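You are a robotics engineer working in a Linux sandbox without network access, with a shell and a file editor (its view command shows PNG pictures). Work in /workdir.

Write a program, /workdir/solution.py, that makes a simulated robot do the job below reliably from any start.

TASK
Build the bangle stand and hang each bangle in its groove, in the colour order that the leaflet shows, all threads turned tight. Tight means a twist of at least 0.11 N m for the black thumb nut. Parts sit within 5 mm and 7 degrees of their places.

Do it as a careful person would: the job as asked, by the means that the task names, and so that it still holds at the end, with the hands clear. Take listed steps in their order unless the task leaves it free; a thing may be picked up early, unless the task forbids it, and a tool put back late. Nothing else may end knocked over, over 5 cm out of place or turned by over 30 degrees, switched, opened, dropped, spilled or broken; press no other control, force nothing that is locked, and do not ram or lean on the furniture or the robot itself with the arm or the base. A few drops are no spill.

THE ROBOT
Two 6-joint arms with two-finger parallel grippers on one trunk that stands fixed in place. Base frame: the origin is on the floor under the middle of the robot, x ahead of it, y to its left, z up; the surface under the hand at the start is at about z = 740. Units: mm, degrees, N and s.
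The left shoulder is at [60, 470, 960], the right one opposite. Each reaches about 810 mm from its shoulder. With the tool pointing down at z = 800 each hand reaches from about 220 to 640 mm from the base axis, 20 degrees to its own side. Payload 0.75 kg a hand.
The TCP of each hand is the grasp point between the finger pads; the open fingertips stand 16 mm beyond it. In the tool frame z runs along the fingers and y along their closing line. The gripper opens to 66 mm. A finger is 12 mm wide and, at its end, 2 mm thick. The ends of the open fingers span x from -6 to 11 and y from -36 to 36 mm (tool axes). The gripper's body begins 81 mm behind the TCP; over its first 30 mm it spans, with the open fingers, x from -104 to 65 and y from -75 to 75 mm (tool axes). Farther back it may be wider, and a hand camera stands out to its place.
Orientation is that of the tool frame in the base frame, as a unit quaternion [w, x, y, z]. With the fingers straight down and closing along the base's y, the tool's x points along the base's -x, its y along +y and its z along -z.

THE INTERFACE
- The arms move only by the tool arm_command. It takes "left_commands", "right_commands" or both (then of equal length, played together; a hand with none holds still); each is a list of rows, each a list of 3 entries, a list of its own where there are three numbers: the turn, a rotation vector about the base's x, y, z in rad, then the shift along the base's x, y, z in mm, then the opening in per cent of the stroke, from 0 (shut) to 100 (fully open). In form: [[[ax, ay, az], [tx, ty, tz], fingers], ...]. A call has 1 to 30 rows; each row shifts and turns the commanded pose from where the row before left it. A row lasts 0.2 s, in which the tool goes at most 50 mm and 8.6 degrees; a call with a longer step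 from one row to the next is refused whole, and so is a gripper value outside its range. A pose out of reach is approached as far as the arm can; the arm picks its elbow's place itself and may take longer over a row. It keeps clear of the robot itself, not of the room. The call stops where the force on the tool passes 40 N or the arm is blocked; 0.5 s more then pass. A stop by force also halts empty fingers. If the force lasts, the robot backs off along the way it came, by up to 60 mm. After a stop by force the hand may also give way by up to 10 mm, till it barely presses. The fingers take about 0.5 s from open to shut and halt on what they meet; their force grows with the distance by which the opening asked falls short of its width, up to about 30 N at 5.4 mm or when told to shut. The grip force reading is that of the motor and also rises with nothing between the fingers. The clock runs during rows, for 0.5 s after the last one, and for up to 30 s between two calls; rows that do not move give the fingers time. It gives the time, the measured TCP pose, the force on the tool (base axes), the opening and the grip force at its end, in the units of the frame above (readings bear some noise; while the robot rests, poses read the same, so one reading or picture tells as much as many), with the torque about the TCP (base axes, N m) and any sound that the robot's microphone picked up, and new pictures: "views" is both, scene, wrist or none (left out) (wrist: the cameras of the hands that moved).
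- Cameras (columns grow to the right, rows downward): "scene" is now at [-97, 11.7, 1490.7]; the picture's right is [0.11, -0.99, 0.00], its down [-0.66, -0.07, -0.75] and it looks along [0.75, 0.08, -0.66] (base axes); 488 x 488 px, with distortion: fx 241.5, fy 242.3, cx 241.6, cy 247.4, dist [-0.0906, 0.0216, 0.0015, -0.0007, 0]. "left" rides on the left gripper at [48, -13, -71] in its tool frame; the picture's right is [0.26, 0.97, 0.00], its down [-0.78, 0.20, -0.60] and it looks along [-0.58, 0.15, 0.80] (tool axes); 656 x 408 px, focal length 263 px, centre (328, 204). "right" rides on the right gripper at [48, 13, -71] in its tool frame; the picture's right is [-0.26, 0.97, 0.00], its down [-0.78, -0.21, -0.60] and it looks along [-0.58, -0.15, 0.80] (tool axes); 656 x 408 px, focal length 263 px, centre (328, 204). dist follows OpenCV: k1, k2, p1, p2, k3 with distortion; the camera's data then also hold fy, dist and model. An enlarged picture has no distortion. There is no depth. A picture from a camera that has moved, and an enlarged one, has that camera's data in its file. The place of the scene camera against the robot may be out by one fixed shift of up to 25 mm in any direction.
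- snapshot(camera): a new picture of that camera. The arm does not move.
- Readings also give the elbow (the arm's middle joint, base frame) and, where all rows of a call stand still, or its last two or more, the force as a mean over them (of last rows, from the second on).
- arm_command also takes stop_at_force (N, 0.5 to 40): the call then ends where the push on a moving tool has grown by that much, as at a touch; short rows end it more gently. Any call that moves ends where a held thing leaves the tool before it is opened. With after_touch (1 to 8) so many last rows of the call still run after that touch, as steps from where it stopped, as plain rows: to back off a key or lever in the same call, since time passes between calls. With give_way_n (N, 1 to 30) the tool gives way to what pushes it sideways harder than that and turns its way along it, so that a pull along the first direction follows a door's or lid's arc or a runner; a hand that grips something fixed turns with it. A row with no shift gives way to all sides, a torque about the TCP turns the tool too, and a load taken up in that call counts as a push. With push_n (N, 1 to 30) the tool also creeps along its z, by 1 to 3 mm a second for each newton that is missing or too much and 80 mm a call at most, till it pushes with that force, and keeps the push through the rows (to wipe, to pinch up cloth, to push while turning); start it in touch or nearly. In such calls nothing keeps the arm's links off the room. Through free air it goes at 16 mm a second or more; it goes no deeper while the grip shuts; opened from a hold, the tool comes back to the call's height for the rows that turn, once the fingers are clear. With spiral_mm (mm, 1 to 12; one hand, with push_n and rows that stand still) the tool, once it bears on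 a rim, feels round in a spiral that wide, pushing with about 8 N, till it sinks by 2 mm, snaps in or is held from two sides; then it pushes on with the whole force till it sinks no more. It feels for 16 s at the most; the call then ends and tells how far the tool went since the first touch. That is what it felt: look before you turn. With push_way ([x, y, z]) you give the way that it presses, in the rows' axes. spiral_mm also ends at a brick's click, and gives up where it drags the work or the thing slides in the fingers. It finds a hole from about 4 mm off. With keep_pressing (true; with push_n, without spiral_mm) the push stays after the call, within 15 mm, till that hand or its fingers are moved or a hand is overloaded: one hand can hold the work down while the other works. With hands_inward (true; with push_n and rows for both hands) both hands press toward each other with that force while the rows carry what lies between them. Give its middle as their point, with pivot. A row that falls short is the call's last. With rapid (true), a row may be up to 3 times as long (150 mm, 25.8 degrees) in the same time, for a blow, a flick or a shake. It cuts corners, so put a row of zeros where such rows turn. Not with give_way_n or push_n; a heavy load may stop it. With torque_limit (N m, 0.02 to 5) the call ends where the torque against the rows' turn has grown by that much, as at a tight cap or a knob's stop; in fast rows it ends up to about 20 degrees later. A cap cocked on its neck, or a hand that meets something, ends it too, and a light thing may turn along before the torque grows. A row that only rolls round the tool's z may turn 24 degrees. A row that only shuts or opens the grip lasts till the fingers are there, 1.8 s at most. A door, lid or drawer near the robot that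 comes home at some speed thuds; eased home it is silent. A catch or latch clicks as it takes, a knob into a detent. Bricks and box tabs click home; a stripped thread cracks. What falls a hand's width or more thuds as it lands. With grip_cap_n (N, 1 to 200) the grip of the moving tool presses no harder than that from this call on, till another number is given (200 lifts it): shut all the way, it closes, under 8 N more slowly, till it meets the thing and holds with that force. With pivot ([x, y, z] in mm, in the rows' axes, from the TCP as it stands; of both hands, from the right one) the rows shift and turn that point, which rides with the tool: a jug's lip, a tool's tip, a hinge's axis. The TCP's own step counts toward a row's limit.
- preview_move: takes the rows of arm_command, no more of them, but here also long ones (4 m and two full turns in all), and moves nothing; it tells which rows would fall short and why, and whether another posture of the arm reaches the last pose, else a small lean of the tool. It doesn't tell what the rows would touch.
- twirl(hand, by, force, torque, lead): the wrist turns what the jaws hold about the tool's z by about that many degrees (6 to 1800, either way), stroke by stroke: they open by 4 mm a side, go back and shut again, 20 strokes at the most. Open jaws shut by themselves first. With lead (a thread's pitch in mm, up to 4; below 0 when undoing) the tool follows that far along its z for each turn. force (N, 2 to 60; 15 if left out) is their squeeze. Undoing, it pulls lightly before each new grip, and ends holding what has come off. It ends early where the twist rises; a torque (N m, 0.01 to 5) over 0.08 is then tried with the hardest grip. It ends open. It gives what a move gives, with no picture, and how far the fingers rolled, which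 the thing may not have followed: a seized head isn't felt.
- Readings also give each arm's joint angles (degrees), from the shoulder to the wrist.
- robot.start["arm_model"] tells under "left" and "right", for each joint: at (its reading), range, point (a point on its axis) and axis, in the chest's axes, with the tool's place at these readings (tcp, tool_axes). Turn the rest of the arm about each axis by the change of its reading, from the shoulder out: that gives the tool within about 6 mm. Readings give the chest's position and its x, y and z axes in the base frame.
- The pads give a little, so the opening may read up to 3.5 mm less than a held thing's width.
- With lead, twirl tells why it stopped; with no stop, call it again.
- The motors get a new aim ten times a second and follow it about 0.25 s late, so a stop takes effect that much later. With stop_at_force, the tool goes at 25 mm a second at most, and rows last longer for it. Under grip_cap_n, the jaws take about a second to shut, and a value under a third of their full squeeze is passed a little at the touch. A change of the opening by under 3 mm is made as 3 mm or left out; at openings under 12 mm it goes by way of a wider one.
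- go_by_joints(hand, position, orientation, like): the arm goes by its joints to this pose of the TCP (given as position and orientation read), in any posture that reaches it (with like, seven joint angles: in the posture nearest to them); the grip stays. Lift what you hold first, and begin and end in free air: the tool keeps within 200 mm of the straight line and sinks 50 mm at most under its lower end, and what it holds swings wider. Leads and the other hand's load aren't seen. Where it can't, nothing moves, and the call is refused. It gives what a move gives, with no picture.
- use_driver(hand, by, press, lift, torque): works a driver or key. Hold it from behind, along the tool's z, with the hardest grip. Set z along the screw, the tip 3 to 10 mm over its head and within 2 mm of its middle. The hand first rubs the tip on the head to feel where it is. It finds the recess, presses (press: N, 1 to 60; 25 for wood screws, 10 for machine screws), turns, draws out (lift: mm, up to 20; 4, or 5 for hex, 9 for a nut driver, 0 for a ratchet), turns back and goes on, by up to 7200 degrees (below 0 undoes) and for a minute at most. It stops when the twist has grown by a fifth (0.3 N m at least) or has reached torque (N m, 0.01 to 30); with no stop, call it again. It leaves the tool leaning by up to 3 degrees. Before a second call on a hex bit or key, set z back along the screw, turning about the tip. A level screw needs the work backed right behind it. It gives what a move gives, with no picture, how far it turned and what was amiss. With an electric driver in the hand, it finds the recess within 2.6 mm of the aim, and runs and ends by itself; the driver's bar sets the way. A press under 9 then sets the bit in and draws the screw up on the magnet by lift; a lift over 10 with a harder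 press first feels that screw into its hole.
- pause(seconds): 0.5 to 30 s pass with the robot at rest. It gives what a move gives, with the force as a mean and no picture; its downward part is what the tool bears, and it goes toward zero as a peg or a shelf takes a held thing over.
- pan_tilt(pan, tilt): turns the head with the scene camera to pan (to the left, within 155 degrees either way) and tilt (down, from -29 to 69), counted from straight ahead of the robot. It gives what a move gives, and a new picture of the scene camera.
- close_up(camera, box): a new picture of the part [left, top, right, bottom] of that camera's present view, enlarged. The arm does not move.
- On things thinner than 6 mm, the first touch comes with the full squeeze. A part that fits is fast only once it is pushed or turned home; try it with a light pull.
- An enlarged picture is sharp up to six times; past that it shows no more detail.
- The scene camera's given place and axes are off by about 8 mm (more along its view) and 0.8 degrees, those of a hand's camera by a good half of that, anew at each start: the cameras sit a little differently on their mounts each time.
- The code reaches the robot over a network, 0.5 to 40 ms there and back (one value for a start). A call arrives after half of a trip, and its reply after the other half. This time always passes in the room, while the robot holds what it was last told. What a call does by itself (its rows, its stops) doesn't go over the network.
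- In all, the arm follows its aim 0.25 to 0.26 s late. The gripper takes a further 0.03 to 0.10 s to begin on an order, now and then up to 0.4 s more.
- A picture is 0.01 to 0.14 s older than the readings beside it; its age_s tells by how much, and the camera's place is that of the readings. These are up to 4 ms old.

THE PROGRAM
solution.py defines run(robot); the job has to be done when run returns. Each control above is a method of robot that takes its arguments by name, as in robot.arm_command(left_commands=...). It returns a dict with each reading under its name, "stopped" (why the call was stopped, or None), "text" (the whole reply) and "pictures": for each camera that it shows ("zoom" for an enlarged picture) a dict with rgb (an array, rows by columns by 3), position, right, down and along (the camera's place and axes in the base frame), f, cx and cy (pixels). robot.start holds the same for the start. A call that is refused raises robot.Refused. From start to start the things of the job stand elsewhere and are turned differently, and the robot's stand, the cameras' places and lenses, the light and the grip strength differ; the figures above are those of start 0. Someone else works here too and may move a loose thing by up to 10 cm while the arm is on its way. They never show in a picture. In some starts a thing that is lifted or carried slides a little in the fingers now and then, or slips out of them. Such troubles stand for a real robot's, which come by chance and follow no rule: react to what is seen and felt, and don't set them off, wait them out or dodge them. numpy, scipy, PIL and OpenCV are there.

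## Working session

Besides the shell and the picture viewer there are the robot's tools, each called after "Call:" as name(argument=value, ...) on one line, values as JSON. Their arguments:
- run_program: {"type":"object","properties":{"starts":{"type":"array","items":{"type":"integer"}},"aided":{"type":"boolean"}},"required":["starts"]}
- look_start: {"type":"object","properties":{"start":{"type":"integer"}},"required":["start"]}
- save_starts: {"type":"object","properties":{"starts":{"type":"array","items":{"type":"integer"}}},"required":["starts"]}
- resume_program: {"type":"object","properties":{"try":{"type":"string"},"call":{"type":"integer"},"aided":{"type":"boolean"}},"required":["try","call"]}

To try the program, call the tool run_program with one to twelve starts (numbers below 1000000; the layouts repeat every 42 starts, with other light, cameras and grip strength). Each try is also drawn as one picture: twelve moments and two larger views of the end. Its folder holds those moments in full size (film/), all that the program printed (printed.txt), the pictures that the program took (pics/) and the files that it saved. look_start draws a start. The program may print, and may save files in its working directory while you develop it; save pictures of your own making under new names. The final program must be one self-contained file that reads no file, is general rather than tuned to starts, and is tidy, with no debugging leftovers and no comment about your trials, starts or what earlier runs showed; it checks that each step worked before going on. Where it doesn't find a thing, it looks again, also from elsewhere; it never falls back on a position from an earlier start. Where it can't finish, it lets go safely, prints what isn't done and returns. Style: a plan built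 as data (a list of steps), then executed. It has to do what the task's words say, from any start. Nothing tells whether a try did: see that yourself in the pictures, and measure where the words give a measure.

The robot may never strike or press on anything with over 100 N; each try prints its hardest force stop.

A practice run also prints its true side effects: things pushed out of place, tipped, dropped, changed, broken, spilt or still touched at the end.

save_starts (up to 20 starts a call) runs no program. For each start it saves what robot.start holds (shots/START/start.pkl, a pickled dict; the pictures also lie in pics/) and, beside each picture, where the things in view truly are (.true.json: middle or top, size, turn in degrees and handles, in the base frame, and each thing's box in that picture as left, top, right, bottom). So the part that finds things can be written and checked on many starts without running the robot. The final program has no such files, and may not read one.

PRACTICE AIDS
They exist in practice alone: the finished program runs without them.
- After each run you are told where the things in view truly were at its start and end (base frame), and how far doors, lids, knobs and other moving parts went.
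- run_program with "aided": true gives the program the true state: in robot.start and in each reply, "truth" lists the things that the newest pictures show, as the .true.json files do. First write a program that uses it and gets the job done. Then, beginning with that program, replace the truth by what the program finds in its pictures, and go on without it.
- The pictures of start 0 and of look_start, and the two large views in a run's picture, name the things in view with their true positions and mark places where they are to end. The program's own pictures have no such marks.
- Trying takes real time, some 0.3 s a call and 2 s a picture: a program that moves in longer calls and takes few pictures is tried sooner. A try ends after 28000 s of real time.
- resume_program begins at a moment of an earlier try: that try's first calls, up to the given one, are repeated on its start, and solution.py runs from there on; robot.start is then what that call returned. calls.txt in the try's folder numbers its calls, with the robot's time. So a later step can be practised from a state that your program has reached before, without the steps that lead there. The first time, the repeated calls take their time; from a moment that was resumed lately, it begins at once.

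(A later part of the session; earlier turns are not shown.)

```bash
cd /workdir; cat > /tmp/ov.py <<'E'
import pickle,json,numpy as np,cv2
ims=[]
for s in range(12):
    d=pickle.load(open(f'shots/{s}/start.pkl','rb'))
    im=d['pictures']['scene']['rgb']
    im=im[150:420].copy()
    cv2.putText(im,str(s),(5,20),0,0.7,(255,0,0),2)
    ims.append(im)
rows=[np.hstack(ims[i:i+3]) for i in range(0,12,3)]
cv2.imwrite('/tmp/ov.png',np.vstack(rows)[...,::-1])
for s in range(40):
    t=json.load(open(f'shots/{s}/pics/000_scene.true.json'))['things']
    d=pickle.load(open(f'shots/{s}/start.pkl','rb'))
    print(s,d['head pan, tilt'],d['pictures']['scene']['position'],d['left_position'],d['right_position'],d['chest position'])
    print('    ',' | '.join(f"{x['name']} {x['centre']} {x['yaw']}" for x in t if 'bangle' not in x['name'] or 'foot' in x['name']))
    print('    ',' | '.join(f"{x['name'][:-7]} {x['centre'][:2]}" for x in t if x['name'].endswith('bangle')))
E
python3 /tmp/ov.py
```

```text
0 [6.1, 41.5] [ -97.    11.7 1490.7] [340.0, 96.3, 1039.3] [394.2, -273.6, 1006.2] [0.0, -0.0, 959.8]
     bangle stand foot [459.0, 92.0, 752.0] -87.0 | price sign [526.0, -270.0, 772.0] -80.0 | short post [528.0, 290.0, 801.0] -102.0 | long velvet roll [320.0, 355.0, 764.0] 91.0 | middling post [557.0, 423.0, 826.0] -102.0 | long velvet roll [410.0, 384.0, 764.0] -102.0 | tall post [543.0, 356.0, 851.0] -102.0 | short velvet roll [482.0, 319.0, 764.0] -108.0
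     red [426.0, -224.0] | orange [321.0, -156.0] | yellow [349.0, -322.0] | green [433.0, -265.0] | teal [335.0, -239.0] | blue [412.0, -141.0] | purple [440.0, -307.0] | pink [328.0, -198.0]
1 [7.0, 44.5] [-100.8   13.  1484.9] [343.1, 84.1, 1038.2] [338.6, -245.0, 1013.1] [-0.1, 0.2, 959.9]
     bangle stand foot [481.0, 93.0, 752.0] -81.0 | price sign [545.0, -327.0, 772.0] -90.0 | short post [540.0, 263.0, 801.0] -97.0 | long velvet roll [348.0, 433.0, 764.0] -107.0 | middling post [557.0, 398.0, 826.0] -97.0 | long velvet roll [410.0, 242.0, 764.0] 3.0 | tall post [549.0, 331.0, 851.0] -97.0 | short velvet roll [503.0, 372.0, 764.0] 83.0
     red [453.0, -265.0] | orange [361.0, -181.0] | yellow [361.0, -349.0] | green [453.0, -307.0] | teal [361.0, -265.0] | blue [453.0, -181.0] | purple [453.0, -349.0] | pink [361.0, -223.0]
2 [-8.4, 48.1] [-105.7  -14.9 1478.2] [352.3, 25.8, 1005.6] [393.5, -351.3, 1010.0] [0.1, -0.1, 959.8]
     bangle stand foot [474.0, -80.0, 752.0] 172.0 | price sign [558.0, -438.0, 772.0] -89.0 | short post [545.0, 147.0, 801.0] -90.0 | long velvet roll [300.0, 168.0, 760.0] 86.0 | middling post [545.0, 283.0, 826.0] -90.0 | long velvet roll [377.0, 205.0, 764.0] -87.0 | tall post [545.0, 215.0, 851.0] -90.0 | short velvet roll [464.0, 191.0, 764.0] 103.0
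     red [465.0, -378.0] | orange [371.0, -296.0] | yellow [375.0, -464.0] | green [466.0, -420.0] | teal [373.0, -380.0] | blue [463.0, -294.0] | purple [467.0, -462.0] | pink [372.0, -338.0]
3 [6.9, 51.7] [-110.3   11.7 1472. ] [340.0, 94.5, 1038.1] [365.9, -250.0, 1012.8] [0.0, 0.1, 960.0]
     bangle stand foot [496.0, 130.0, 752.0] 95.0 | price sign [584.0, -292.0, 772.0] -92.0 | short post [599.0, 301.0, 801.0] -98.0 | long velvet roll [394.0, 411.0, 764.0] 87.0 | middling post [617.0, 436.0, 826.0] -98.0 | long velvet roll [473.0, 387.0, 764.0] -98.0 | tall post [608.0, 369.0, 851.0] -98.0 | short velvet roll [550.0, 309.0, 764.0] -95.0
     red [494.0, -228.0] | orange [404.0, -142.0] | yellow [400.0, -310.0] | green [493.0, -270.0] | teal [402.0, -226.0] | blue [496.0, -144.0] | purple [492.0, -312.0] | pink [403.0, -184.0]
4 [9.0, 39.8] [ -96.    17.6 1493.9] [277.5, 83.0, 1046.9] [450.5, -320.5, 1006.6] [0.0, -0.0, 960.0]
     bangle stand foot [499.0, 81.0, 752.0] 75.0 | price sign [585.0, -282.0, 772.0] -88.0 | short post [561.0, 287.0, 801.0] -106.0 | long velvet roll [365.0, 388.0, 764.0] -110.0 | middling post [598.0, 419.0, 826.0] -106.0 | long velvet roll [599.0, 475.0, 760.0] 164.0 | tall post [579.0, 353.0, 851.0] -106.0 | short velvet roll [468.0, 322.0, 764.0] 92.0
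     red [492.0, -223.0] | orange [397.0, -143.0] | yellow [403.0, -311.0] | green [493.0, -265.0] | teal [400.0, -227.0] | blue [489.0, -139.0] | purple [495.0, -307.0] | pink [398.0, -185.0]
5 [6.0, 53.6] [-113.     9.8 1468.8] [284.8, 55.6, 1084.5] [312.1, -166.5, 1065.3] [0.1, -0.1, 959.9]
     bangle stand foot [446.0, 51.0, 752.0] 114.0 | price sign [543.0, -306.0, 772.0] -95.0 | short post [537.0, 242.0, 801.0] -90.0 | long velvet roll [310.0, 300.0, 764.0] 81.0 | middling post [538.0, 378.0, 826.0] -90.0 | long velvet roll [402.0, 311.0, 764.0] -90.0 | tall post [538.0, 310.0, 851.0] -90.0 | short velvet roll [464.0, 310.0, 764.0] -90.0
     red [457.0, -237.0] | orange [372.0, -145.0] | yellow [359.0, -313.0] | green [454.0, -279.0] | teal [365.0, -229.0] | blue [464.0, -153.0] | purple [450.0, -320.0] | pink [369.0, -187.0]
6 [-6.8, 33.6] [ -89.5  -13.9 1506.4] [284.8, 52.6, 1072.3] [372.4, -354.9, 1086.8] [-0.0, 0.0, 960.1]
     bangle stand foot [598.0, -60.0, 752.0] -88.0 | price sign [695.0, -377.0, 772.0] -90.0 | short post [683.0, 202.0, 801.0] -89.0 | long velvet roll [476.0, 193.0, 764.0] -85.0 | middling post [681.0, 338.0, 826.0] -89.0 | long velvet roll [546.0, 269.0, 764.0] -89.0 | tall post [682.0, 270.0, 851.0] -89.0 | short velvet roll [623.0, 227.0, 764.0] -73.0
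     red [603.0, -315.0] | orange [511.0, -231.0] | yellow [511.0, -399.0] | green [603.0, -357.0] | teal [511.0, -315.0] | blue [603.0, -231.0] | purple [603.0, -399.0] | pink [511.0, -273.0]
7 [2.6, 42.0] [ -97.1    5.  1489.7] [330.0, 127.8, 1047.5] [419.1, -256.9, 1019.4] [0.2, -0.0, 960.0]
     bangle stand foot [595.0, 85.0, 752.0] 164.0 | price sign [637.0, -267.0, 772.0] -81.0 | short post [614.0, 306.0, 801.0] -97.0 | long velvet roll [426.0, 398.0, 764.0] -97.0 | middling post [631.0, 441.0, 826.0] -97.0 | long velvet roll [487.0, 391.0, 764.0] -97.0 | tall post [622.0, 373.0, 851.0] -97.0 | short velvet roll [552.0, 340.0, 764.0] 93.0
     red [537.0, -219.0] | orange [434.0, -150.0] | yellow [459.0, -316.0] | green [544.0, -261.0] | teal [446.0, -233.0] | blue [525.0, -136.0] | purple [550.0, -302.0] | pink [440.0, -192.0]
8 [10.0, 49.0] [-107.3   17.6 1476.8] [337.0, 106.1, 1018.7] [359.6, -212.5, 1052.0] [-0.0, 0.0, 960.0]
     bangle stand foot [472.0, 62.0, 752.0] -85.0 | price sign [563.0, -262.0, 772.0] -88.0 | short post [545.0, 298.0, 801.0] -93.0 | long velvet roll [339.0, 473.0, 764.0] -100.0 | middling post [552.0, 434.0, 826.0] -93.0 | long velvet roll [372.0, 255.0, 761.0] -179.0 | tall post [548.0, 366.0, 851.0] -93.0 | short velvet roll [485.0, 423.0, 764.0] -110.0
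     red [469.0, -204.0] | orange [374.0, -123.0] | yellow [380.0, -291.0] | green [471.0, -246.0] | teal [377.0, -207.0] | blue [466.0, -120.0] | purple [472.0, -288.0] | pink [375.0, -165.0]
9 [6.4, 46.5] [-103.1   11.6 1481.3] [346.3, 67.6, 1018.9] [335.0, -250.4, 1064.1] [-0.2, -0.0, 960.0]
     bangle stand foot [504.0, 9.0, 752.0] -88.0 | price sign [594.0, -348.0, 772.0] -92.0 | short post [600.0, 245.0, 801.0] -100.0 | long velvet roll [418.0, 348.0, 764.0] -100.0 | middling post [625.0, 379.0, 826.0] -100.0 | long velvet roll [479.0, 337.0, 764.0] -100.0 | tall post [613.0, 312.0, 851.0] -100.0 | short velvet roll [513.0, 240.0, 764.0] 82.0
     red [504.0, -283.0] | orange [415.0, -196.0] | yellow [409.0, -364.0] | green [503.0, -325.0] | teal [412.0, -280.0] | blue [507.0, -199.0] | purple [501.0, -367.0] | pink [414.0, -238.0]
10 [-3.4, 57.0] [-117.9   -5.3 1463.4] [352.2, 14.7, 984.6] [369.7, -352.3, 1076.5] [0.1, 0.1, 960.0]
     bangle stand foot [506.0, -86.0, 752.0] 26.0 | price sign [594.0, -418.0, 772.0] -90.0 | short post [603.0, 136.0, 801.0] -90.0 | long velvet roll [358.0, 276.0, 760.0] -86.0 | middling post [603.0, 272.0, 826.0] -90.0 | long velvet roll [467.0, 204.0, 764.0] -90.0 | tall post [603.0, 204.0, 851.0] -90.0 | short velvet roll [529.0, 204.0, 764.0] -90.0
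     red [502.0, -356.0] | orange [409.0, -273.0] | yellow [410.0, -441.0] | green [502.0, -398.0] | teal [410.0, -357.0] | blue [501.0, -272.0] | purple [502.0, -440.0] | pink [409.0, -315.0]
11 [6.3, 42.6] [ -98.3   12.1 1488.5] [281.8, 66.9, 1053.3] [401.7, -364.1, 1083.1] [0.1, 0.2, 960.0]
     bangle stand foot [560.0, -19.0, 752.0] -102.0 | price sign [654.0, -323.0, 772.0] -93.0 | short post [639.0, 247.0, 801.0] -98.0 | long velvet roll [451.0, 331.0, 764.0] -98.0 | middling post [656.0, 382.0, 826.0] -98.0 | long velvet roll [513.0, 332.0, 764.0] -98.0 | tall post [648.0, 314.0, 851.0] -98.0 | short velvet roll [584.0, 291.0, 764.0] 67.0
     red [566.0, -257.0] | orange [479.0, -168.0] | yellow [470.0, -336.0] | green [564.0, -299.0] | teal [474.0, -252.0] | blue [571.0, -173.0] | purple [562.0, -341.0] | pink [476.0, -210.0]
12 [-1.1, 37.7] [ -92.5   -2.1 1498. ] [345.9, 70.8, 1018.3] [368.4, -196.0, 1004.7] [0.1, -0.1, 960.1]
     bangle stand foot [550.0, 16.0, 752.0] 85.0 | price sign [645.0, -277.0, 772.0] -90.0 | short post [648.0, 304.0, 801.0] -87.0 | long velvet roll [426.0, 294.0, 764.0] 73.0 | middling post [640.0, 439.0, 826.0] -87.0 | long velvet roll [513.0, 306.0, 764.0] -84.0 | tall post [644.0, 371.0, 851.0] -87.0 | short velvet roll [599.0, 433.0, 764.0] 96.0
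     red [553.0, -215.0] | orange [461.0, -131.0] | yellow [461.0, -299.0] | green [553.0, -257.0] | teal [461.0, -215.0] | blue [553.0, -131.0] | purple [553.0, -299.0] | pink [461.0, -173.0]
13 [1.1, 45.1] [-100.7    2.  1483.8] [348.8, 47.5, 955.1] [398.3, -281.3, 1067.4] [0.0, -0.3, 959.9]
     bangle stand foot [466.0, 51.0, 752.0] 86.0 | price sign [545.0, -327.0, 772.0] -90.0 | short post [545.0, 241.0, 801.0] -96.0 | long velvet roll [318.0, 270.0, 764.0] 89.0 | middling post [559.0, 376.0, 826.0] -96.0 | long velvet roll [417.0, 322.0, 764.0] -96.0 | tall post [552.0, 308.0, 851.0] -96.0 | short velvet roll [489.0, 360.0, 764.0] 85.0
     red [453.0, -265.0] | orange [361.0, -181.0] | yellow [361.0, -349.0] | green [453.0, -307.0] | teal [361.0, -265.0] | blue [453.0, -181.0] | purple [453.0, -349.0] | pink [361.0, -223.0]
14 [-2.9, 39.9] [ -94.9   -5.7 1493.7] [347.3, 66.8, 1022.8] [423.0, -256.9, 989.1] [0.0, -0.1, 960.0]
     bangle stand foot [553.0, -17.0, 752.0] -8.0 | price sign [611.0, -352.0, 772.0] -92.0 | short post [628.0, 201.0, 801.0] -92.0 | long velvet roll [419.0, 253.0, 764.0] -82.0 | middling post [633.0, 337.0, 826.0] -92.0 | long velvet roll [495.0, 274.0, 764.0] -92.0 | tall post [631.0, 269.0, 851.0] -92.0 | short velvet roll [552.0, 344.0, 764.0] -90.0
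     red [522.0, -286.0] | orange [433.0, -199.0] | yellow [426.0, -366.0] | green [520.0, -328.0] | teal [430.0, -282.0] | blue [525.0, -202.0] | purple [518.0, -370.0] | pink [432.0, -241.0]
15 [-4.0, 46.6] [-102.9   -7.4 1481. ] [348.7, 48.2, 954.5] [476.9, -353.2, 999.7] [0.0, -0.0, 959.9]
     bangle stand foot [551.0, -56.0, 752.0] -70.0 | price sign [664.0, -382.0, 772.0] -93.0 | short post [626.0, 191.0, 801.0] -87.0 | long velvet roll [406.0, 198.0, 764.0] 112.0 | middling post [619.0, 326.0, 826.0] -87.0 | long velvet roll [487.0, 251.0, 764.0] -87.0 | tall post [622.0, 259.0, 851.0] -87.0 | short velvet roll [549.0, 254.0, 764.0] -87.0
     red [575.0, -315.0] | orange [488.0, -227.0] | yellow [479.0, -395.0] | green [573.0, -357.0] | teal [483.0, -311.0] | blue [579.0, -232.0] | purple [571.0, -399.0] | pink [485.0, -269.0]
16 [10.7, 54.3] [-115.    17.4 1467.7] [340.2, 95.2, 1018.2] [347.0, -232.9, 1077.0] [0.1, -0.1, 960.0]
     bangle stand foot [428.0, 78.0, 752.0] 16.0 | price sign [495.0, -277.0, 772.0] -90.0 | short post [519.0, 296.0, 801.0] -91.0 | long velvet roll [281.0, 397.0, 762.0] 90.0 | middling post [520.0, 432.0, 826.0] -91.0 | long velvet roll [384.0, 366.0, 764.0] -91.0 | tall post [520.0, 364.0, 851.0] -91.0 | short velvet roll [440.0, 397.0, 764.0] 80.0
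     red [403.0, -215.0] | orange [311.0, -131.0] | yellow [312.0, -299.0] | green [404.0, -257.0] | teal [311.0, -215.0] | blue [403.0, -131.0] | purple [404.0, -299.0] | pink [311.0, -173.0]
17 [4.1, 48.6] [-105.6    7.3 1477.3] [344.2, 77.8, 992.2] [419.6, -257.2, 1007.1] [-0.2, 0.0, 960.1]
     bangle stand foot [529.0, 38.0, 752.0] -158.0 | price sign [602.0, -331.0, 772.0] -81.0 | short post [617.0, 249.0, 801.0] -97.0 | long velvet roll [431.0, 413.0, 764.0] 84.0 | middling post [635.0, 384.0, 826.0] -97.0 | long velvet roll [491.0, 334.0, 764.0] -97.0 | tall post [626.0, 317.0, 851.0] -97.0 | short velvet roll [549.0, 380.0, 764.0] 76.0
     red [502.0, -284.0] | orange [398.0, -215.0] | yellow [424.0, -381.0] | green [508.0, -325.0] | teal [411.0, -298.0] | blue [489.0, -201.0] | purple [515.0, -367.0] | pink [404.0, -256.0]
18 [-11.7, 53.1] [-113.6  -19.3 1469.7] [351.0, 22.5, 954.7] [346.6, -426.3, 983.3] [0.1, 0.0, 959.9]
     bangle stand foot [395.0, -77.0, 752.0] 44.0 | price sign [500.0, -417.0, 772.0] -89.0 | short post [503.0, 134.0, 801.0] -95.0 | long velvet roll [311.0, 218.0, 764.0] -95.0 | middling post [514.0, 270.0, 826.0] -95.0 | long velvet roll [373.0, 213.0, 764.0] -95.0 | tall post [508.0, 202.0, 851.0] -95.0 | short velvet roll [532.0, 323.0, 761.0] -3.0
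     red [407.0, -357.0] | orange [314.0, -274.0] | yellow [316.0, -442.0] | green [408.0, -399.0] | teal [315.0, -358.0] | blue [406.0, -273.0] | purple [408.0, -441.0] | pink [314.0, -316.0]
19 [8.2, 40.5] [ -96.5   16.  1492.5] [269.4, 105.8, 1059.7] [310.7, -170.2, 1075.2] [-0.1, 0.1, 960.0]
     bangle stand foot [516.0, 137.0, 752.0] -86.0 | price sign [549.0, -250.0, 772.0] -86.0 | short post [547.0, 295.0, 801.0] -88.0 | long velvet roll [315.0, 448.0, 764.0] 94.0 | middling post [544.0, 431.0, 826.0] -88.0 | long velvet roll [410.0, 359.0, 764.0] -88.0 | tall post [546.0, 363.0, 851.0] -88.0 | short velvet roll [457.0, 449.0, 764.0] 90.0
     red [453.0, -195.0] | orange [355.0, -118.0] | yellow [368.0, -286.0] | green [456.0, -237.0] | teal [361.0, -202.0] | blue [447.0, -111.0] | purple [459.0, -279.0] | pink [358.0, -160.0]
20 [1.4, 41.9] [ -97.     2.7 1489.8] [287.7, 20.7, 1043.1] [346.3, -233.8, 1008.0] [-0.0, -0.0, 960.0]
     bangle stand foot [516.0, 45.0, 752.0] -86.0 | price sign [595.0, -377.0, 772.0] -90.0 | short post [586.0, 195.0, 801.0] -93.0 | long velvet roll [348.0, 305.0, 762.0] -67.0 | middling post [593.0, 331.0, 826.0] -93.0 | long velvet roll [454.0, 271.0, 764.0] -93.0 | tall post [589.0, 263.0, 851.0] -93.0 | short velvet roll [516.0, 267.0, 764.0] -93.0
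     red [504.0, -315.0] | orange [412.0, -231.0] | yellow [412.0, -399.0] | green [504.0, -357.0] | teal [412.0, -315.0] | blue [504.0, -231.0] | purple [504.0, -399.0] | pink [412.0, -273.0]
21 [4.4, 47.2] [-103.8    8.  1479.8] [270.8, 103.3, 1065.7] [318.7, -153.7, 1041.8] [-0.1, -0.1, 960.0]
     bangle stand foot [510.0, 16.0, 752.0] 96.0 | price sign [578.0, -288.0, 772.0] -95.0 | short post [618.0, 315.0, 801.0] -79.0 | long velvet roll [418.0, 257.0, 764.0] 85.0 | middling post [592.0, 449.0, 826.0] -79.0 | long velvet roll [489.0, 331.0, 764.0] -80.0 | tall post [605.0, 382.0, 851.0] -79.0 | short velvet roll [532.0, 368.0, 764.0] -79.0
     red [491.0, -218.0] | orange [407.0, -127.0] | yellow [393.0, -294.0] | green [488.0, -260.0] | teal [400.0, -210.0] | blue [499.0, -134.0] | purple [484.0, -302.0] | pink [403.0, -169.0]
22 [1.5, 38.9] [ -93.7    2.9 1495.8] [348.8, 48.4, 955.7] [350.1, -296.4, 985.3] [0.0, 0.1, 959.9]
     bangle stand foot [552.0, -26.0, 752.0] 82.0 | price sign [644.0, -312.0, 772.0] -89.0 | short post [660.0, 244.0, 801.0] -84.0 | long velvet roll [434.0, 201.0, 764.0] -97.0 | middling post [645.0, 379.0, 826.0] -84.0 | long velvet roll [517.0, 297.0, 764.0] -84.0 | tall post [652.0, 312.0, 851.0] -84.0 | short velvet roll [589.0, 336.0, 764.0] 100.0
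     red [551.0, -252.0] | orange [458.0, -169.0] | yellow [461.0, -337.0] | green [552.0, -294.0] | teal [460.0, -253.0] | blue [550.0, -168.0] | purple [553.0, -336.0] | pink [459.0, -211.0]
23 [-2.7, 50.0] [-107.4   -4.7 1474.9] [351.5, 27.2, 1001.2] [374.6, -363.7, 1018.9] [-0.2, 0.0, 960.0]
     bangle stand foot [489.0, 9.0, 752.0] 9.0 | price sign [550.0, -384.0, 772.0] -83.0 | short post [552.0, 209.0, 801.0] -91.0 | long velvet roll [310.0, 260.0, 761.0] 106.0 | middling post [554.0, 345.0, 826.0] -91.0 | long velvet roll [417.0, 279.0, 764.0] -91.0 | tall post [553.0, 277.0, 851.0] -91.0 | short velvet roll [483.0, 301.0, 764.0] 77.0
     red [452.0, -333.0] | orange [350.0, -260.0] | yellow [370.0, -427.0] | green [457.0, -375.0] | teal [360.0, -344.0] | blue [442.0, -249.0] | purple [462.0, -416.0] | pink [355.0, -302.0]
24 [1.6, 46.9] [-103.     2.9 1480.5] [288.3, 14.0, 1033.5] [400.6, -364.8, 1009.7] [-0.1, 0.1, 960.0]
     bangle stand foot [522.0, -47.0, 752.0] -96.0 | price sign [586.0, -386.0, 772.0] -89.0 | short post [595.0, 197.0, 801.0] -90.0 | long velvet roll [375.0, 174.0, 764.0] 109.0 | middling post [595.0, 333.0, 826.0] -90.0 | long velvet roll [432.0, 371.0, 764.0] 145.0 | tall post [595.0, 265.0, 851.0] -90.0 | short velvet roll [522.0, 153.0, 764.0] 102.0
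     red [493.0, -326.0] | orange [400.0, -243.0] | yellow [402.0, -411.0] | green [494.0, -368.0] | teal [401.0, -327.0] | blue [492.0, -242.0] | purple [494.0, -410.0] | pink [400.0, -285.0]
25 [-1.1, 58.3] [-119.9   -1.7 1461.4] [288.6, 10.5, 1036.4] [419.4, -384.8, 1059.9] [-0.0, -0.0, 959.9]
     bangle stand foot [446.0, -63.0, 752.0] -109.0 | price sign [545.0, -377.0, 772.0] -90.0 | short post [549.0, 196.0, 801.0] -86.0 | long velvet roll [304.0, 246.0, 762.0] 113.0 | middling post [540.0, 332.0, 826.0] -86.0 | long velvet roll [412.0, 341.0, 764.0] -89.0 | tall post [545.0, 264.0, 851.0] -86.0 | short velvet roll [455.0, 177.0, 764.0] -180.0
     red [453.0, -315.0] | orange [361.0, -231.0] | yellow [361.0, -399.0] | green [453.0, -357.0] | teal [361.0, -315.0] | blue [453.0, -231.0] | purple [453.0, -399.0] | pink [361.0, -273.0]
26 [3.9, 39.7] [ -94.8    7.5 1494.1] [351.3, 28.4, 1004.3] [444.8, -310.9, 1000.3] [-0.0, 0.0, 960.0]
     bangle stand foot [496.0, 16.0, 752.0] 107.0 | price sign [595.0, -327.0, 772.0] -90.0 | short post [586.0, 264.0, 801.0] -97.0 | long velvet roll [398.0, 356.0, 764.0] -97.0 | middling post [603.0, 399.0, 826.0] -97.0 | long velvet roll [459.0, 349.0, 764.0] -97.0 | tall post [594.0, 332.0, 851.0] -97.0 | short velvet roll [521.0, 341.0, 764.0] -97.0
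     red [503.0, -265.0] | orange [411.0, -181.0] | yellow [411.0, -349.0] | green [503.0, -307.0] | teal [411.0, -265.0] | blue [503.0, -181.0] | purple [503.0, -349.0] | pink [411.0, -223.0]
27 [-0.1, 49.1] [-1.0590e+02 -1.0000e-01  1.4766e+03] [285.1, 50.1, 1056.2] [446.6, -374.7, 995.4] [-0.0, -0.0, 960.0]
     bangle stand foot [545.0, -28.0, 752.0] -111.0 | price sign [639.0, -361.0, 772.0] -87.0 | short post [672.0, 197.0, 801.0] -88.0 | long velvet roll [438.0, 224.0, 764.0] 64.0 | middling post [667.0, 333.0, 826.0] -88.0 | long velvet roll [533.0, 261.0, 764.0] -88.0 | tall post [669.0, 265.0, 851.0] -88.0 | short velvet roll [595.0, 263.0, 764.0] -88.0
     red [544.0, -304.0] | orange [448.0, -225.0] | yellow [457.0, -393.0] | green [546.0, -346.0] | teal [452.0, -309.0] | blue [540.0, -220.0] | purple [548.0, -388.0] | pink [450.0, -267.0]
28 [5.4, 42.7] [ -98.3   10.2 1488.3] [351.6, 21.1, 989.7] [457.8, -344.7, 1001.2] [0.1, -0.0, 960.1]
     bangle stand foot [418.0, -20.0, 752.0] -77.0 | price sign [475.0, -339.0, 772.0] -95.0 | short post [485.0, 239.0, 801.0] -102.0 | long velvet roll [286.0, 400.0, 764.0] 80.0 | middling post [513.0, 372.0, 826.0] -102.0 | long velvet roll [373.0, 345.0, 764.0] -108.0 | tall post [499.0, 305.0, 851.0] -102.0 | short velvet roll [431.0, 246.0, 764.0] -88.0
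     red [389.0, -269.0] | orange [305.0, -178.0] | yellow [290.0, -345.0] | green [386.0, -311.0] | teal [298.0, -261.0] | blue [397.0, -186.0] | purple [382.0, -353.0] | pink [301.0, -220.0]
29 [5.9, 47.9] [-104.8   10.5 1478.7] [348.1, 53.3, 955.1] [311.1, -168.0, 1057.4] [0.1, 0.1, 959.8]
     bangle stand foot [570.0, 82.0, 752.0] -92.0 | price sign [660.0, -332.0, 772.0] -85.0 | short post [635.0, 245.0, 801.0] -88.0 | long velvet roll [434.0, 306.0, 764.0] -88.0 | long velvet roll [496.0, 308.0, 764.0] -88.0 | tall post [632.0, 313.0, 851.0] -88.0 | short velvet roll [565.0, 284.0, 764.0] 98.0
     red [563.0, -279.0] | orange [464.0, -203.0] | yellow [479.0, -371.0] | green [566.0, -320.0] | teal [471.0, -287.0] | blue [555.0, -195.0] | purple [570.0, -362.0] | pink [467.0, -245.0] | white [475.0, -329.0]
30 [0.5, 54.2] [-1.1330e+02  8.0000e-01  1.4678e+03] [348.4, 54.0, 955.5] [351.7, -288.3, 1008.6] [0.2, 0.1, 960.2]
     bangle stand foot [479.0, 28.0, 752.0] 22.0 | price sign [520.0, -331.0, 772.0] -85.0 | short post [531.0, 254.0, 801.0] -84.0 | long velvet roll [319.0, 359.0, 764.0] -83.0 | middling post [517.0, 389.0, 826.0] -84.0 | long velvet roll [388.0, 308.0, 764.0] -84.0 | tall post [524.0, 322.0, 851.0] -84.0 | short velvet roll [450.0, 314.0, 764.0] -84.0
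     red [423.0, -277.0] | orange [325.0, -201.0] | yellow [339.0, -368.0] | green [427.0, -319.0] | teal [332.0, -285.0] | blue [416.0, -193.0] | purple [430.0, -361.0] | pink [328.0, -243.0]
31 [3.5, 43.4] [ -98.8    6.5 1487. ] [273.9, 96.0, 1074.5] [350.9, -226.4, 1000.0] [-0.0, -0.1, 960.1]
     bangle stand foot [548.0, 73.0, 752.0] -95.0 | price sign [640.0, -291.0, 772.0] -89.0 | short post [656.0, 298.0, 801.0] -93.0 | long velvet roll [413.0, 349.0, 760.0] -98.0 | middling post [664.0, 434.0, 826.0] -93.0 | long velvet roll [524.0, 374.0, 764.0] -93.0 | tall post [660.0, 366.0, 851.0] -93.0 | short velvet roll [582.0, 344.0, 764.0] 76.0
     red [548.0, -230.0] | orange [454.0, -147.0] | yellow [457.0, -315.0] | green [548.0, -272.0] | teal [456.0, -231.0] | blue [546.0, -146.0] | purple [549.0, -314.0] | pink [455.0, -189.0]
32 [4.4, 47.9] [-104.6    7.8 1478.6] [282.1, 63.1, 1074.8] [355.3, -219.9, 1063.8] [0.2, -0.1, 960.1]
     bangle stand foot [398.0, 61.0, 752.0] -5.0 | price sign [495.0, -327.0, 772.0] -90.0 | short post [494.0, 252.0, 801.0] -100.0 | long velvet roll [311.0, 353.0, 764.0] -100.0 | middling post [518.0, 386.0, 826.0] -100.0 | long velvet roll [372.0, 343.0, 764.0] -100.0 | tall post [506.0, 319.0, 851.0] -100.0 | short velvet roll [433.0, 332.0, 764.0] -100.0
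     red [404.0, -265.0] | orange [311.0, -181.0] | yellow [312.0, -349.0] | green [404.0, -307.0] | teal [312.0, -265.0] | blue [403.0, -181.0] | purple [404.0, -349.0] | pink [312.0, -223.0]
33 [5.2, 51.7] [-110.     8.8 1472. ] [280.5, 70.6, 1047.7] [402.8, -265.1, 1044.6] [0.0, -0.1, 960.0]
     bangle stand foot [522.0, 28.0, 752.0] -95.0 | price sign [576.0, -341.0, 772.0] -94.0 | short post [589.0, 257.0, 801.0] -87.0 | long velvet roll [388.0, 316.0, 764.0] -87.0 | middling post [583.0, 393.0, 826.0] -87.0 | long velvet roll [450.0, 319.0, 764.0] -87.0 | tall post [586.0, 325.0, 851.0] -87.0 | short velvet roll [514.0, 203.0, 763.0] -79.0
     red [489.0, -272.0] | orange [404.0, -181.0] | yellow [391.0, -349.0] | green [486.0, -314.0] | teal [398.0, -265.0] | blue [496.0, -189.0] | purple [483.0, -356.0] | pink [401.0, -223.0]
34 [2.6, 47.4] [-103.9    4.8 1479.5] [347.7, 59.5, 1034.6] [382.1, -269.4, 1036.5] [0.0, 0.1, 960.1]
     bangle stand foot [496.0, 51.0, 752.0] -81.0 | price sign [594.0, -339.0, 772.0] -87.0 | short post [611.0, 263.0, 801.0] -96.0 | long velvet roll [394.0, 386.0, 764.0] 84.0 | middling post [624.0, 398.0, 826.0] -96.0 | long velvet roll [480.0, 358.0, 764.0] -97.0 | tall post [617.0, 331.0, 851.0] -96.0 | short velvet roll [550.0, 255.0, 764.0] -107.0
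     red [499.0, -282.0] | orange [402.0, -203.0] | yellow [411.0, -370.0] | green [501.0, -324.0] | teal [407.0, -286.0] | blue [494.0, -198.0] | purple [503.0, -366.0] | pink [405.0, -245.0]
35 [5.1, 43.9] [ -99.6    9.6 1486.1] [345.1, 74.9, 999.4] [363.7, -205.0, 1020.4] [-0.2, -0.0, 959.9]
     bangle stand foot [558.0, 53.0, 752.0] -79.0 | price sign [642.0, -269.0, 772.0] -89.0 | short post [633.0, 311.0, 801.0] -98.0 | long velvet roll [397.0, 402.0, 760.0] 84.0 | middling post [651.0, 445.0, 826.0] -98.0 | long velvet roll [530.0, 483.0, 764.0] -97.0 | tall post [642.0, 378.0, 851.0] -98.0 | short velvet roll [569.0, 388.0, 764.0] -98.0
     red [549.0, -210.0] | orange [455.0, -128.0] | yellow [459.0, -296.0] | green [550.0, -252.0] | teal [457.0, -212.0] | blue [547.0, -126.0] | purple [551.0, -294.0] | pink [456.0, -170.0]
36 [-3.7, 46.3] [-102.4   -6.7 1481.7] [348.7, 51.4, 981.1] [444.2, -389.4, 992.4] [0.2, -0.2, 960.2]
     bangle stand foot [552.0, -110.0, 752.0] -102.0 | price sign [637.0, -411.0, 772.0] -83.0 | short post [615.0, 130.0, 801.0] -103.0 | long velvet roll [437.0, 240.0, 764.0] -103.0 | middling post [645.0, 263.0, 826.0] -103.0 | long velvet roll [498.0, 227.0, 764.0] -103.0 | tall post [630.0, 196.0, 851.0] -103.0 | short velvet roll [541.0, 123.0, 764.0] -85.0
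     red [538.0, -361.0] | orange [436.0, -290.0] | yellow [458.0, -456.0] | green [544.0, -403.0] | teal [447.0, -373.0] | blue [527.0, -278.0] | purple [549.0, -444.0] | pink [442.0, -331.0]
37 [9.6, 51.6] [-110.8   16.3 1472.1] [342.5, 86.8, 1006.4] [462.5, -346.0, 992.6] [-0.0, 0.1, 960.1]
     bangle stand foot [456.0, 76.0, 752.0] -8.0 | price sign [555.0, -288.0, 772.0] -84.0 | short post [545.0, 312.0, 801.0] -94.0 | long velvet roll [335.0, 461.0, 764.0] -103.0 | middling post [555.0, 448.0, 826.0] -94.0 | long velvet roll [414.0, 390.0, 764.0] -94.0 | tall post [550.0, 380.0, 851.0] -94.0 | short velvet roll [476.0, 386.0, 764.0] -94.0
     red [458.0, -235.0] | orange [358.0, -161.0] | yellow [375.0, -328.0] | green [462.0, -277.0] | teal [367.0, -244.0] | blue [450.0, -151.0] | purple [466.0, -319.0] | pink [362.0, -202.0]
38 [0.9, 45.6] [-101.4    1.6 1482.8] [351.9, 19.6, 953.3] [335.2, -321.4, 1060.3] [-0.1, 0.0, 960.2]
     bangle stand foot [534.0, -45.0, 752.0] -90.0 | price sign [563.0, -387.0, 772.0] -93.0 | short post [598.0, 191.0, 801.0] -88.0 | long velvet roll [353.0, 176.0, 762.0] -55.0 | middling post [594.0, 327.0, 826.0] -88.0 | long velvet roll [460.0, 255.0, 764.0] -88.0 | tall post [596.0, 259.0, 851.0] -88.0 | short velvet roll [522.0, 257.0, 764.0] -88.0
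     red [476.0, -320.0] | orange [389.0, -230.0] | yellow [379.0, -398.0] | green [473.0, -362.0] | teal [384.0, -314.0] | blue [480.0, -236.0] | purple [471.0, -403.0] | pink [386.0, -272.0]
39 [6.7, 54.4] [-114.3   10.9 1467.5] [331.3, 123.7, 1009.1] [378.1, -175.9, 998.0] [0.0, 0.1, 960.1]
     bangle stand foot [478.0, 118.0, 752.0] -98.0 | price sign [509.0, -281.0, 772.0] -82.0 | short post [566.0, 309.0, 801.0] -98.0 | long velvet roll [359.0, 464.0, 764.0] 98.0 | middling post [585.0, 444.0, 826.0] -98.0 | long velvet roll [441.0, 395.0, 764.0] -98.0 | tall post [576.0, 376.0, 851.0] -98.0 | short velvet roll [519.0, 455.0, 764.0] 59.0
     red [409.0, -232.0] | orange [307.0, -161.0] | yellow [330.0, -327.0] | green [415.0, -273.0] | teal [318.0, -244.0] | blue [398.0, -148.0] | purple [421.0, -315.0] | pink [313.0, -203.0]
```

View /tmp/ov.png

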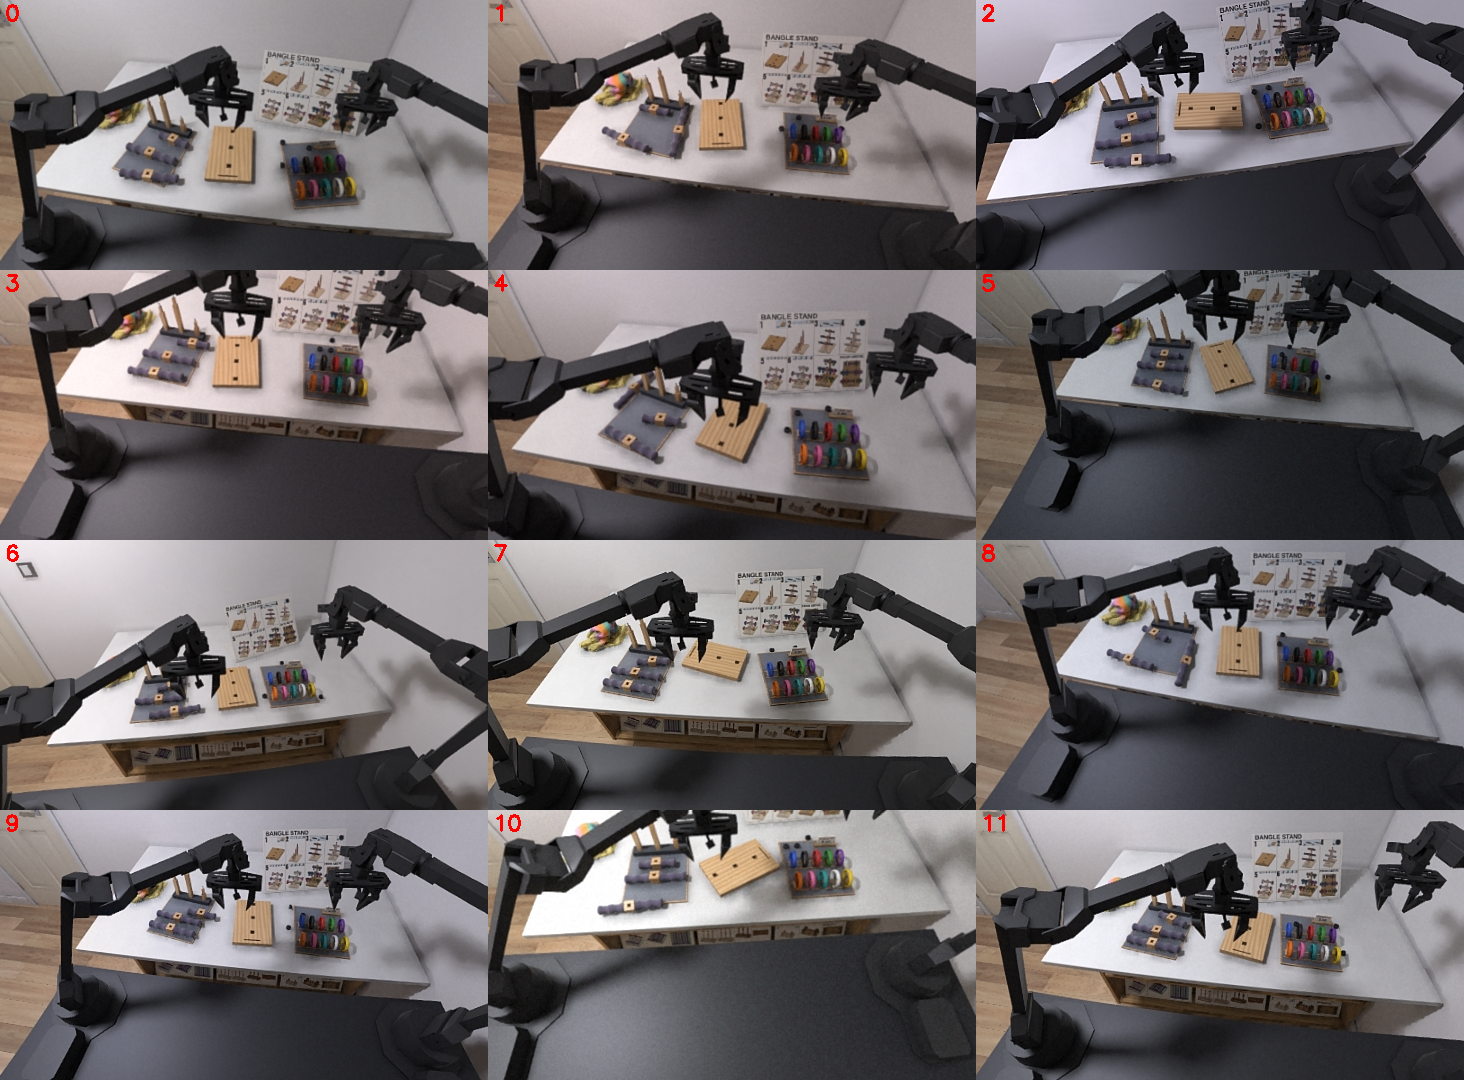

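```bash
cd /workdir; cat > solution.py <<'E'
import numpy as np
from PIL import Image
def run(robot):
    r=robot.arm_command(right_commands=[[[0,0,0],[-10,-25,10],100]]*8,left_commands=[[[0,0,0],[-10,25,10],100]]*8,views="scene")
    print(r['text'])
    r=robot.close_up(camera="scene",box=[250,190,380,300])
    print(r['text'])
    print({k:(v if k!='rgb' else v.shape) for k,v in r['pictures']['zoom'].items()})
    r=robot.close_up(camera="scene",box=[255,195,335,275])
    r=robot.close_up(camera="scene",box=[295,215,375,295])
    r=robot.close_up(camera="scene",box=[270,270,370,370])
    r=robot.close_up(camera="scene",box=[180,260,270,350])
    r=robot.close_up(camera="scene",box=[100,235,210,345])
    r=robot.close_up(camera="scene",box=[0,0,488,488])
    print({k:(v if k!='rgb' else v.shape) for k,v in r['pictures']['zoom'].items()})
    r=robot.close_up(camera="left",box=[0,0,656,408])
    print({k:(v if k!='rgb' else v.shape) for k,v in r['pictures']['zoom'].items()})
    print(r['text'])
E
```

```text
(no output)
```

Call:
run_program(starts=[0])

```text
start 0: the program ran to its end; ended at 2 s after 9 calls; force stops 0; side effects: none; picture: runs/004_start0/film.png
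truly, at the start (base frame, mm): bangle stand foot middle [459.0, 92.0, 752.0], turned -87.0 degrees; price sign middle [526.0, -270.0, 772.0], turned -80.0 degrees; short post middle [528.0, 290.0, 801.0], turned -102.0 degrees; long velvet roll middle [320.0, 355.0, 764.0], turned 91.0 degrees; red bangle middle [426.0, -224.0, 777.0], turned -80.0 degrees; orange bangle middle [321.0, -156.0, 777.0], turned -80.0 degrees; yellow bangle middle [349.0, -322.0, 777.0], turned -80.0 degrees; green bangle middle [433.0, -265.0, 777.0], turned -80.0 degrees; middling post middle [557.0, 423.0, 826.0], turned -102.0 degrees; long velvet roll middle [410.0, 384.0, 764.0], turned -102.0 degrees; teal bangle middle [335.0, -239.0, 777.0], turned -80.0 degrees; blue bangle middle [412.0, -141.0, 777.0], turned -80.0 degrees; purple bangle middle [440.0, -307.0, 777.0], turned -80.0 degrees; pink bangle middle [328.0, -198.0, 777.0], turned -80.0 degrees; tall post middle [543.0, 356.0, 851.0], turned -102.0 degrees; short velvet roll middle [482.0, 319.0, 764.0], turned -108.0 degrees
truly, at the end (base frame, mm): bangle stand foot middle [459.0, 92.0, 752.0], turned -87.0 degrees; price sign middle [526.0, -270.0, 772.0], turned -80.0 degrees; short post middle [528.0, 290.0, 801.0], turned -102.0 degrees; long velvet roll middle [320.0, 355.0, 764.0], turned 91.0 degrees; red bangle middle [426.0, -224.0, 777.0], turned -80.0 degrees; orange bangle middle [321.0, -156.0, 777.0], turned -80.0 degrees; yellow bangle middle [349.0, -322.0, 777.0], turned -80.0 degrees; green bangle middle [433.0, -265.0, 777.0], turned -80.0 degrees; middling post middle [557.0, 423.0, 826.0], turned -102.0 degrees; long velvet roll middle [410.0, 384.0, 764.0], turned -102.0 degrees;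 teal bangle middle [335.0, -239.0, 777.0], turned -80.0 degrees; blue bangle middle [412.0, -141.0, 777.0], turned -80.0 degrees; purple bangle middle [440.0, -307.0, 777.0], turned -80.0 degrees; pink bangle middle [328.0, -198.0, 777.0], turned -80.0 degrees; tall post middle [543.0, 356.0, 851.0], turned -102.0 degrees; short velvet roll middle [482.0, 319.0, 764.0], turned -108.0 degrees
t: 2.1
left_position: [261.7, 293.6, 1126.4]
left_orientation: [-0.004, 0.003, 1.0, 0.003]
left_contact_force: [1.5, -1.5, 2.4]
left_moment: [-0.03, -0.03, 0.04]
left_width: 66.0
left_gripper_force: 0.0
left_joint angles: [41.2, -15.6, 0.0, 93.8, 0.1, 102.5, 40.9]
left_elbow: [43.1, 485.1, 1265.0]
right_position: [317.9, -470.4, 1086.9]
right_orientation: [-0.011, 0.0, 1.0, 0.0]
right_contact_force: [2.0, 0.7, 0.8]
right_moment: [0.03, -0.04, -0.03]
right_width: 66.0
right_gripper_force: 0.1
right_joint angles: [-0.1, -18.1, 0.0, 103.7, 0.0, 95.7, -0.2]
right_elbow: [23.0, -470.0, 1264.1]
left joints allow a turn about the tool's z of: [210.0, -130.0]
right joints allow a turn about the tool's z of: [170.0, -170.0]
chest position: [0.0, -0.0, 959.8]
chest axes: [[1.0, 0.0, 0.0], [0.0, 1.0, 0.0], [0.0, 0.0, 1.0]]
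head pan, tilt: [6.1, 41.5]
3.61 times; it has an f, cx and cy of its own
{'position': array([ -97. ,   11.7, 1490.7]), 'right': array([ 0.1055, -0.9944,  0.    ]), 'down': array([-0.6584, -0.0698, -0.7494]), 'along': array([ 0.7453,  0.0791, -0.6621]), 'f': 871.9, 'cx': -30.5, 'cy': 253.5, 'age_s': 0.016, 'rgb': (488, 488, 3)}
{'position': array([ -97. ,   11.7, 1490.7]), 'right': array([ 0.1055, -0.9944,  0.    ]), 'down': array([-0.6584, -0.0698, -0.7494]), 'along': array([ 0.7453,  0.079 , -0.6621]), 'f': 218.6, 'cx': 240.9, 'cy': 248.8, 'age_s': 0.045, 'rgb': (488, 488, 3)}
{'position': array([ 215. ,  281.3, 1197.3]), 'right': array([-0.2497,  0.9683,  0.0113]), 'down': array([0.7837, 0.1952, 0.5897]), 'along': array([ 0.5688,  0.1561, -0.8076]), 'f': 263.0, 'cx': 328.0, 'cy': 204.0, 'age_s': 0.019, 'rgb': (408, 656, 3)}
1.00 times; it has an f, cx and cy of its own
```

```bash
cd /workdir; ls -R runs/004_start0; cat runs/004_start0/calls.txt; cat > /tmp/mont.py <<'E'
import sys,cv2,numpy as np
out=sys.argv[1]; n=int(sys.argv[2]); sc=float(sys.argv[3]); fs=sys.argv[4:]
ims=[cv2.imread(f) for f in fs]
ims=[cv2.resize(i,None,fx=sc,fy=sc,interpolation=cv2.INTER_CUBIC if sc>1 else cv2.INTER_AREA) for i in ims]
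H=max(i.shape[0] for i in ims);W=max(i.shape[1] for i in ims)
R=(len(ims)+n-1)//n
o=np.zeros((R*H,n*W,3),np.uint8)
for k,i in enumerate(ims):
    cv2.putText(i,fs[k].split('/')[-1][:-4],(3,14),0,0.45,(0,255,255),1)
    o[k//n*H:k//n*H+i.shape[0],k%n*W:k%n*W+i.shape[1]]=i
cv2.imwrite(out,o)
E
python3 /tmp/mont.py /tmp/m.png 3 1.2 runs/004_start0/pics/00[2-7]*.png
```

```text
runs/004_start0:
calls.txt
film
film.png
pics
printed.txt
solution.py

runs/004_start0/film:
00_0s.png
01_0s.png
02_0s.png
03_2s.png
04_2s.png
05_2s.png
06_2s.png
07_2s.png
08_2s.png
09_2s.png
10_2s.png
11_2s.png

runs/004_start0/pics:
000_left.json
000_left.png
000_right.json
000_right.png
000_scene.json
000_scene.png
001_scene.json
001_scene.png
002_zoom.json
002_zoom.png
003_zoom.json
003_zoom.png
004_zoom.json
004_zoom.png
005_zoom.json
005_zoom.png
006_zoom.json
006_zoom.png
007_zoom.json
007_zoom.png
008_zoom.json
008_zoom.png
009_zoom.json
009_zoom.png
1 2.1 s arm_command
2 2.2 s close_up
3 2.2 s close_up
4 2.3 s close_up
5 2.3 s close_up
6 2.3 s close_up
7 2.4 s close_up
8 2.4 s close_up
9 2.5 s close_up
```

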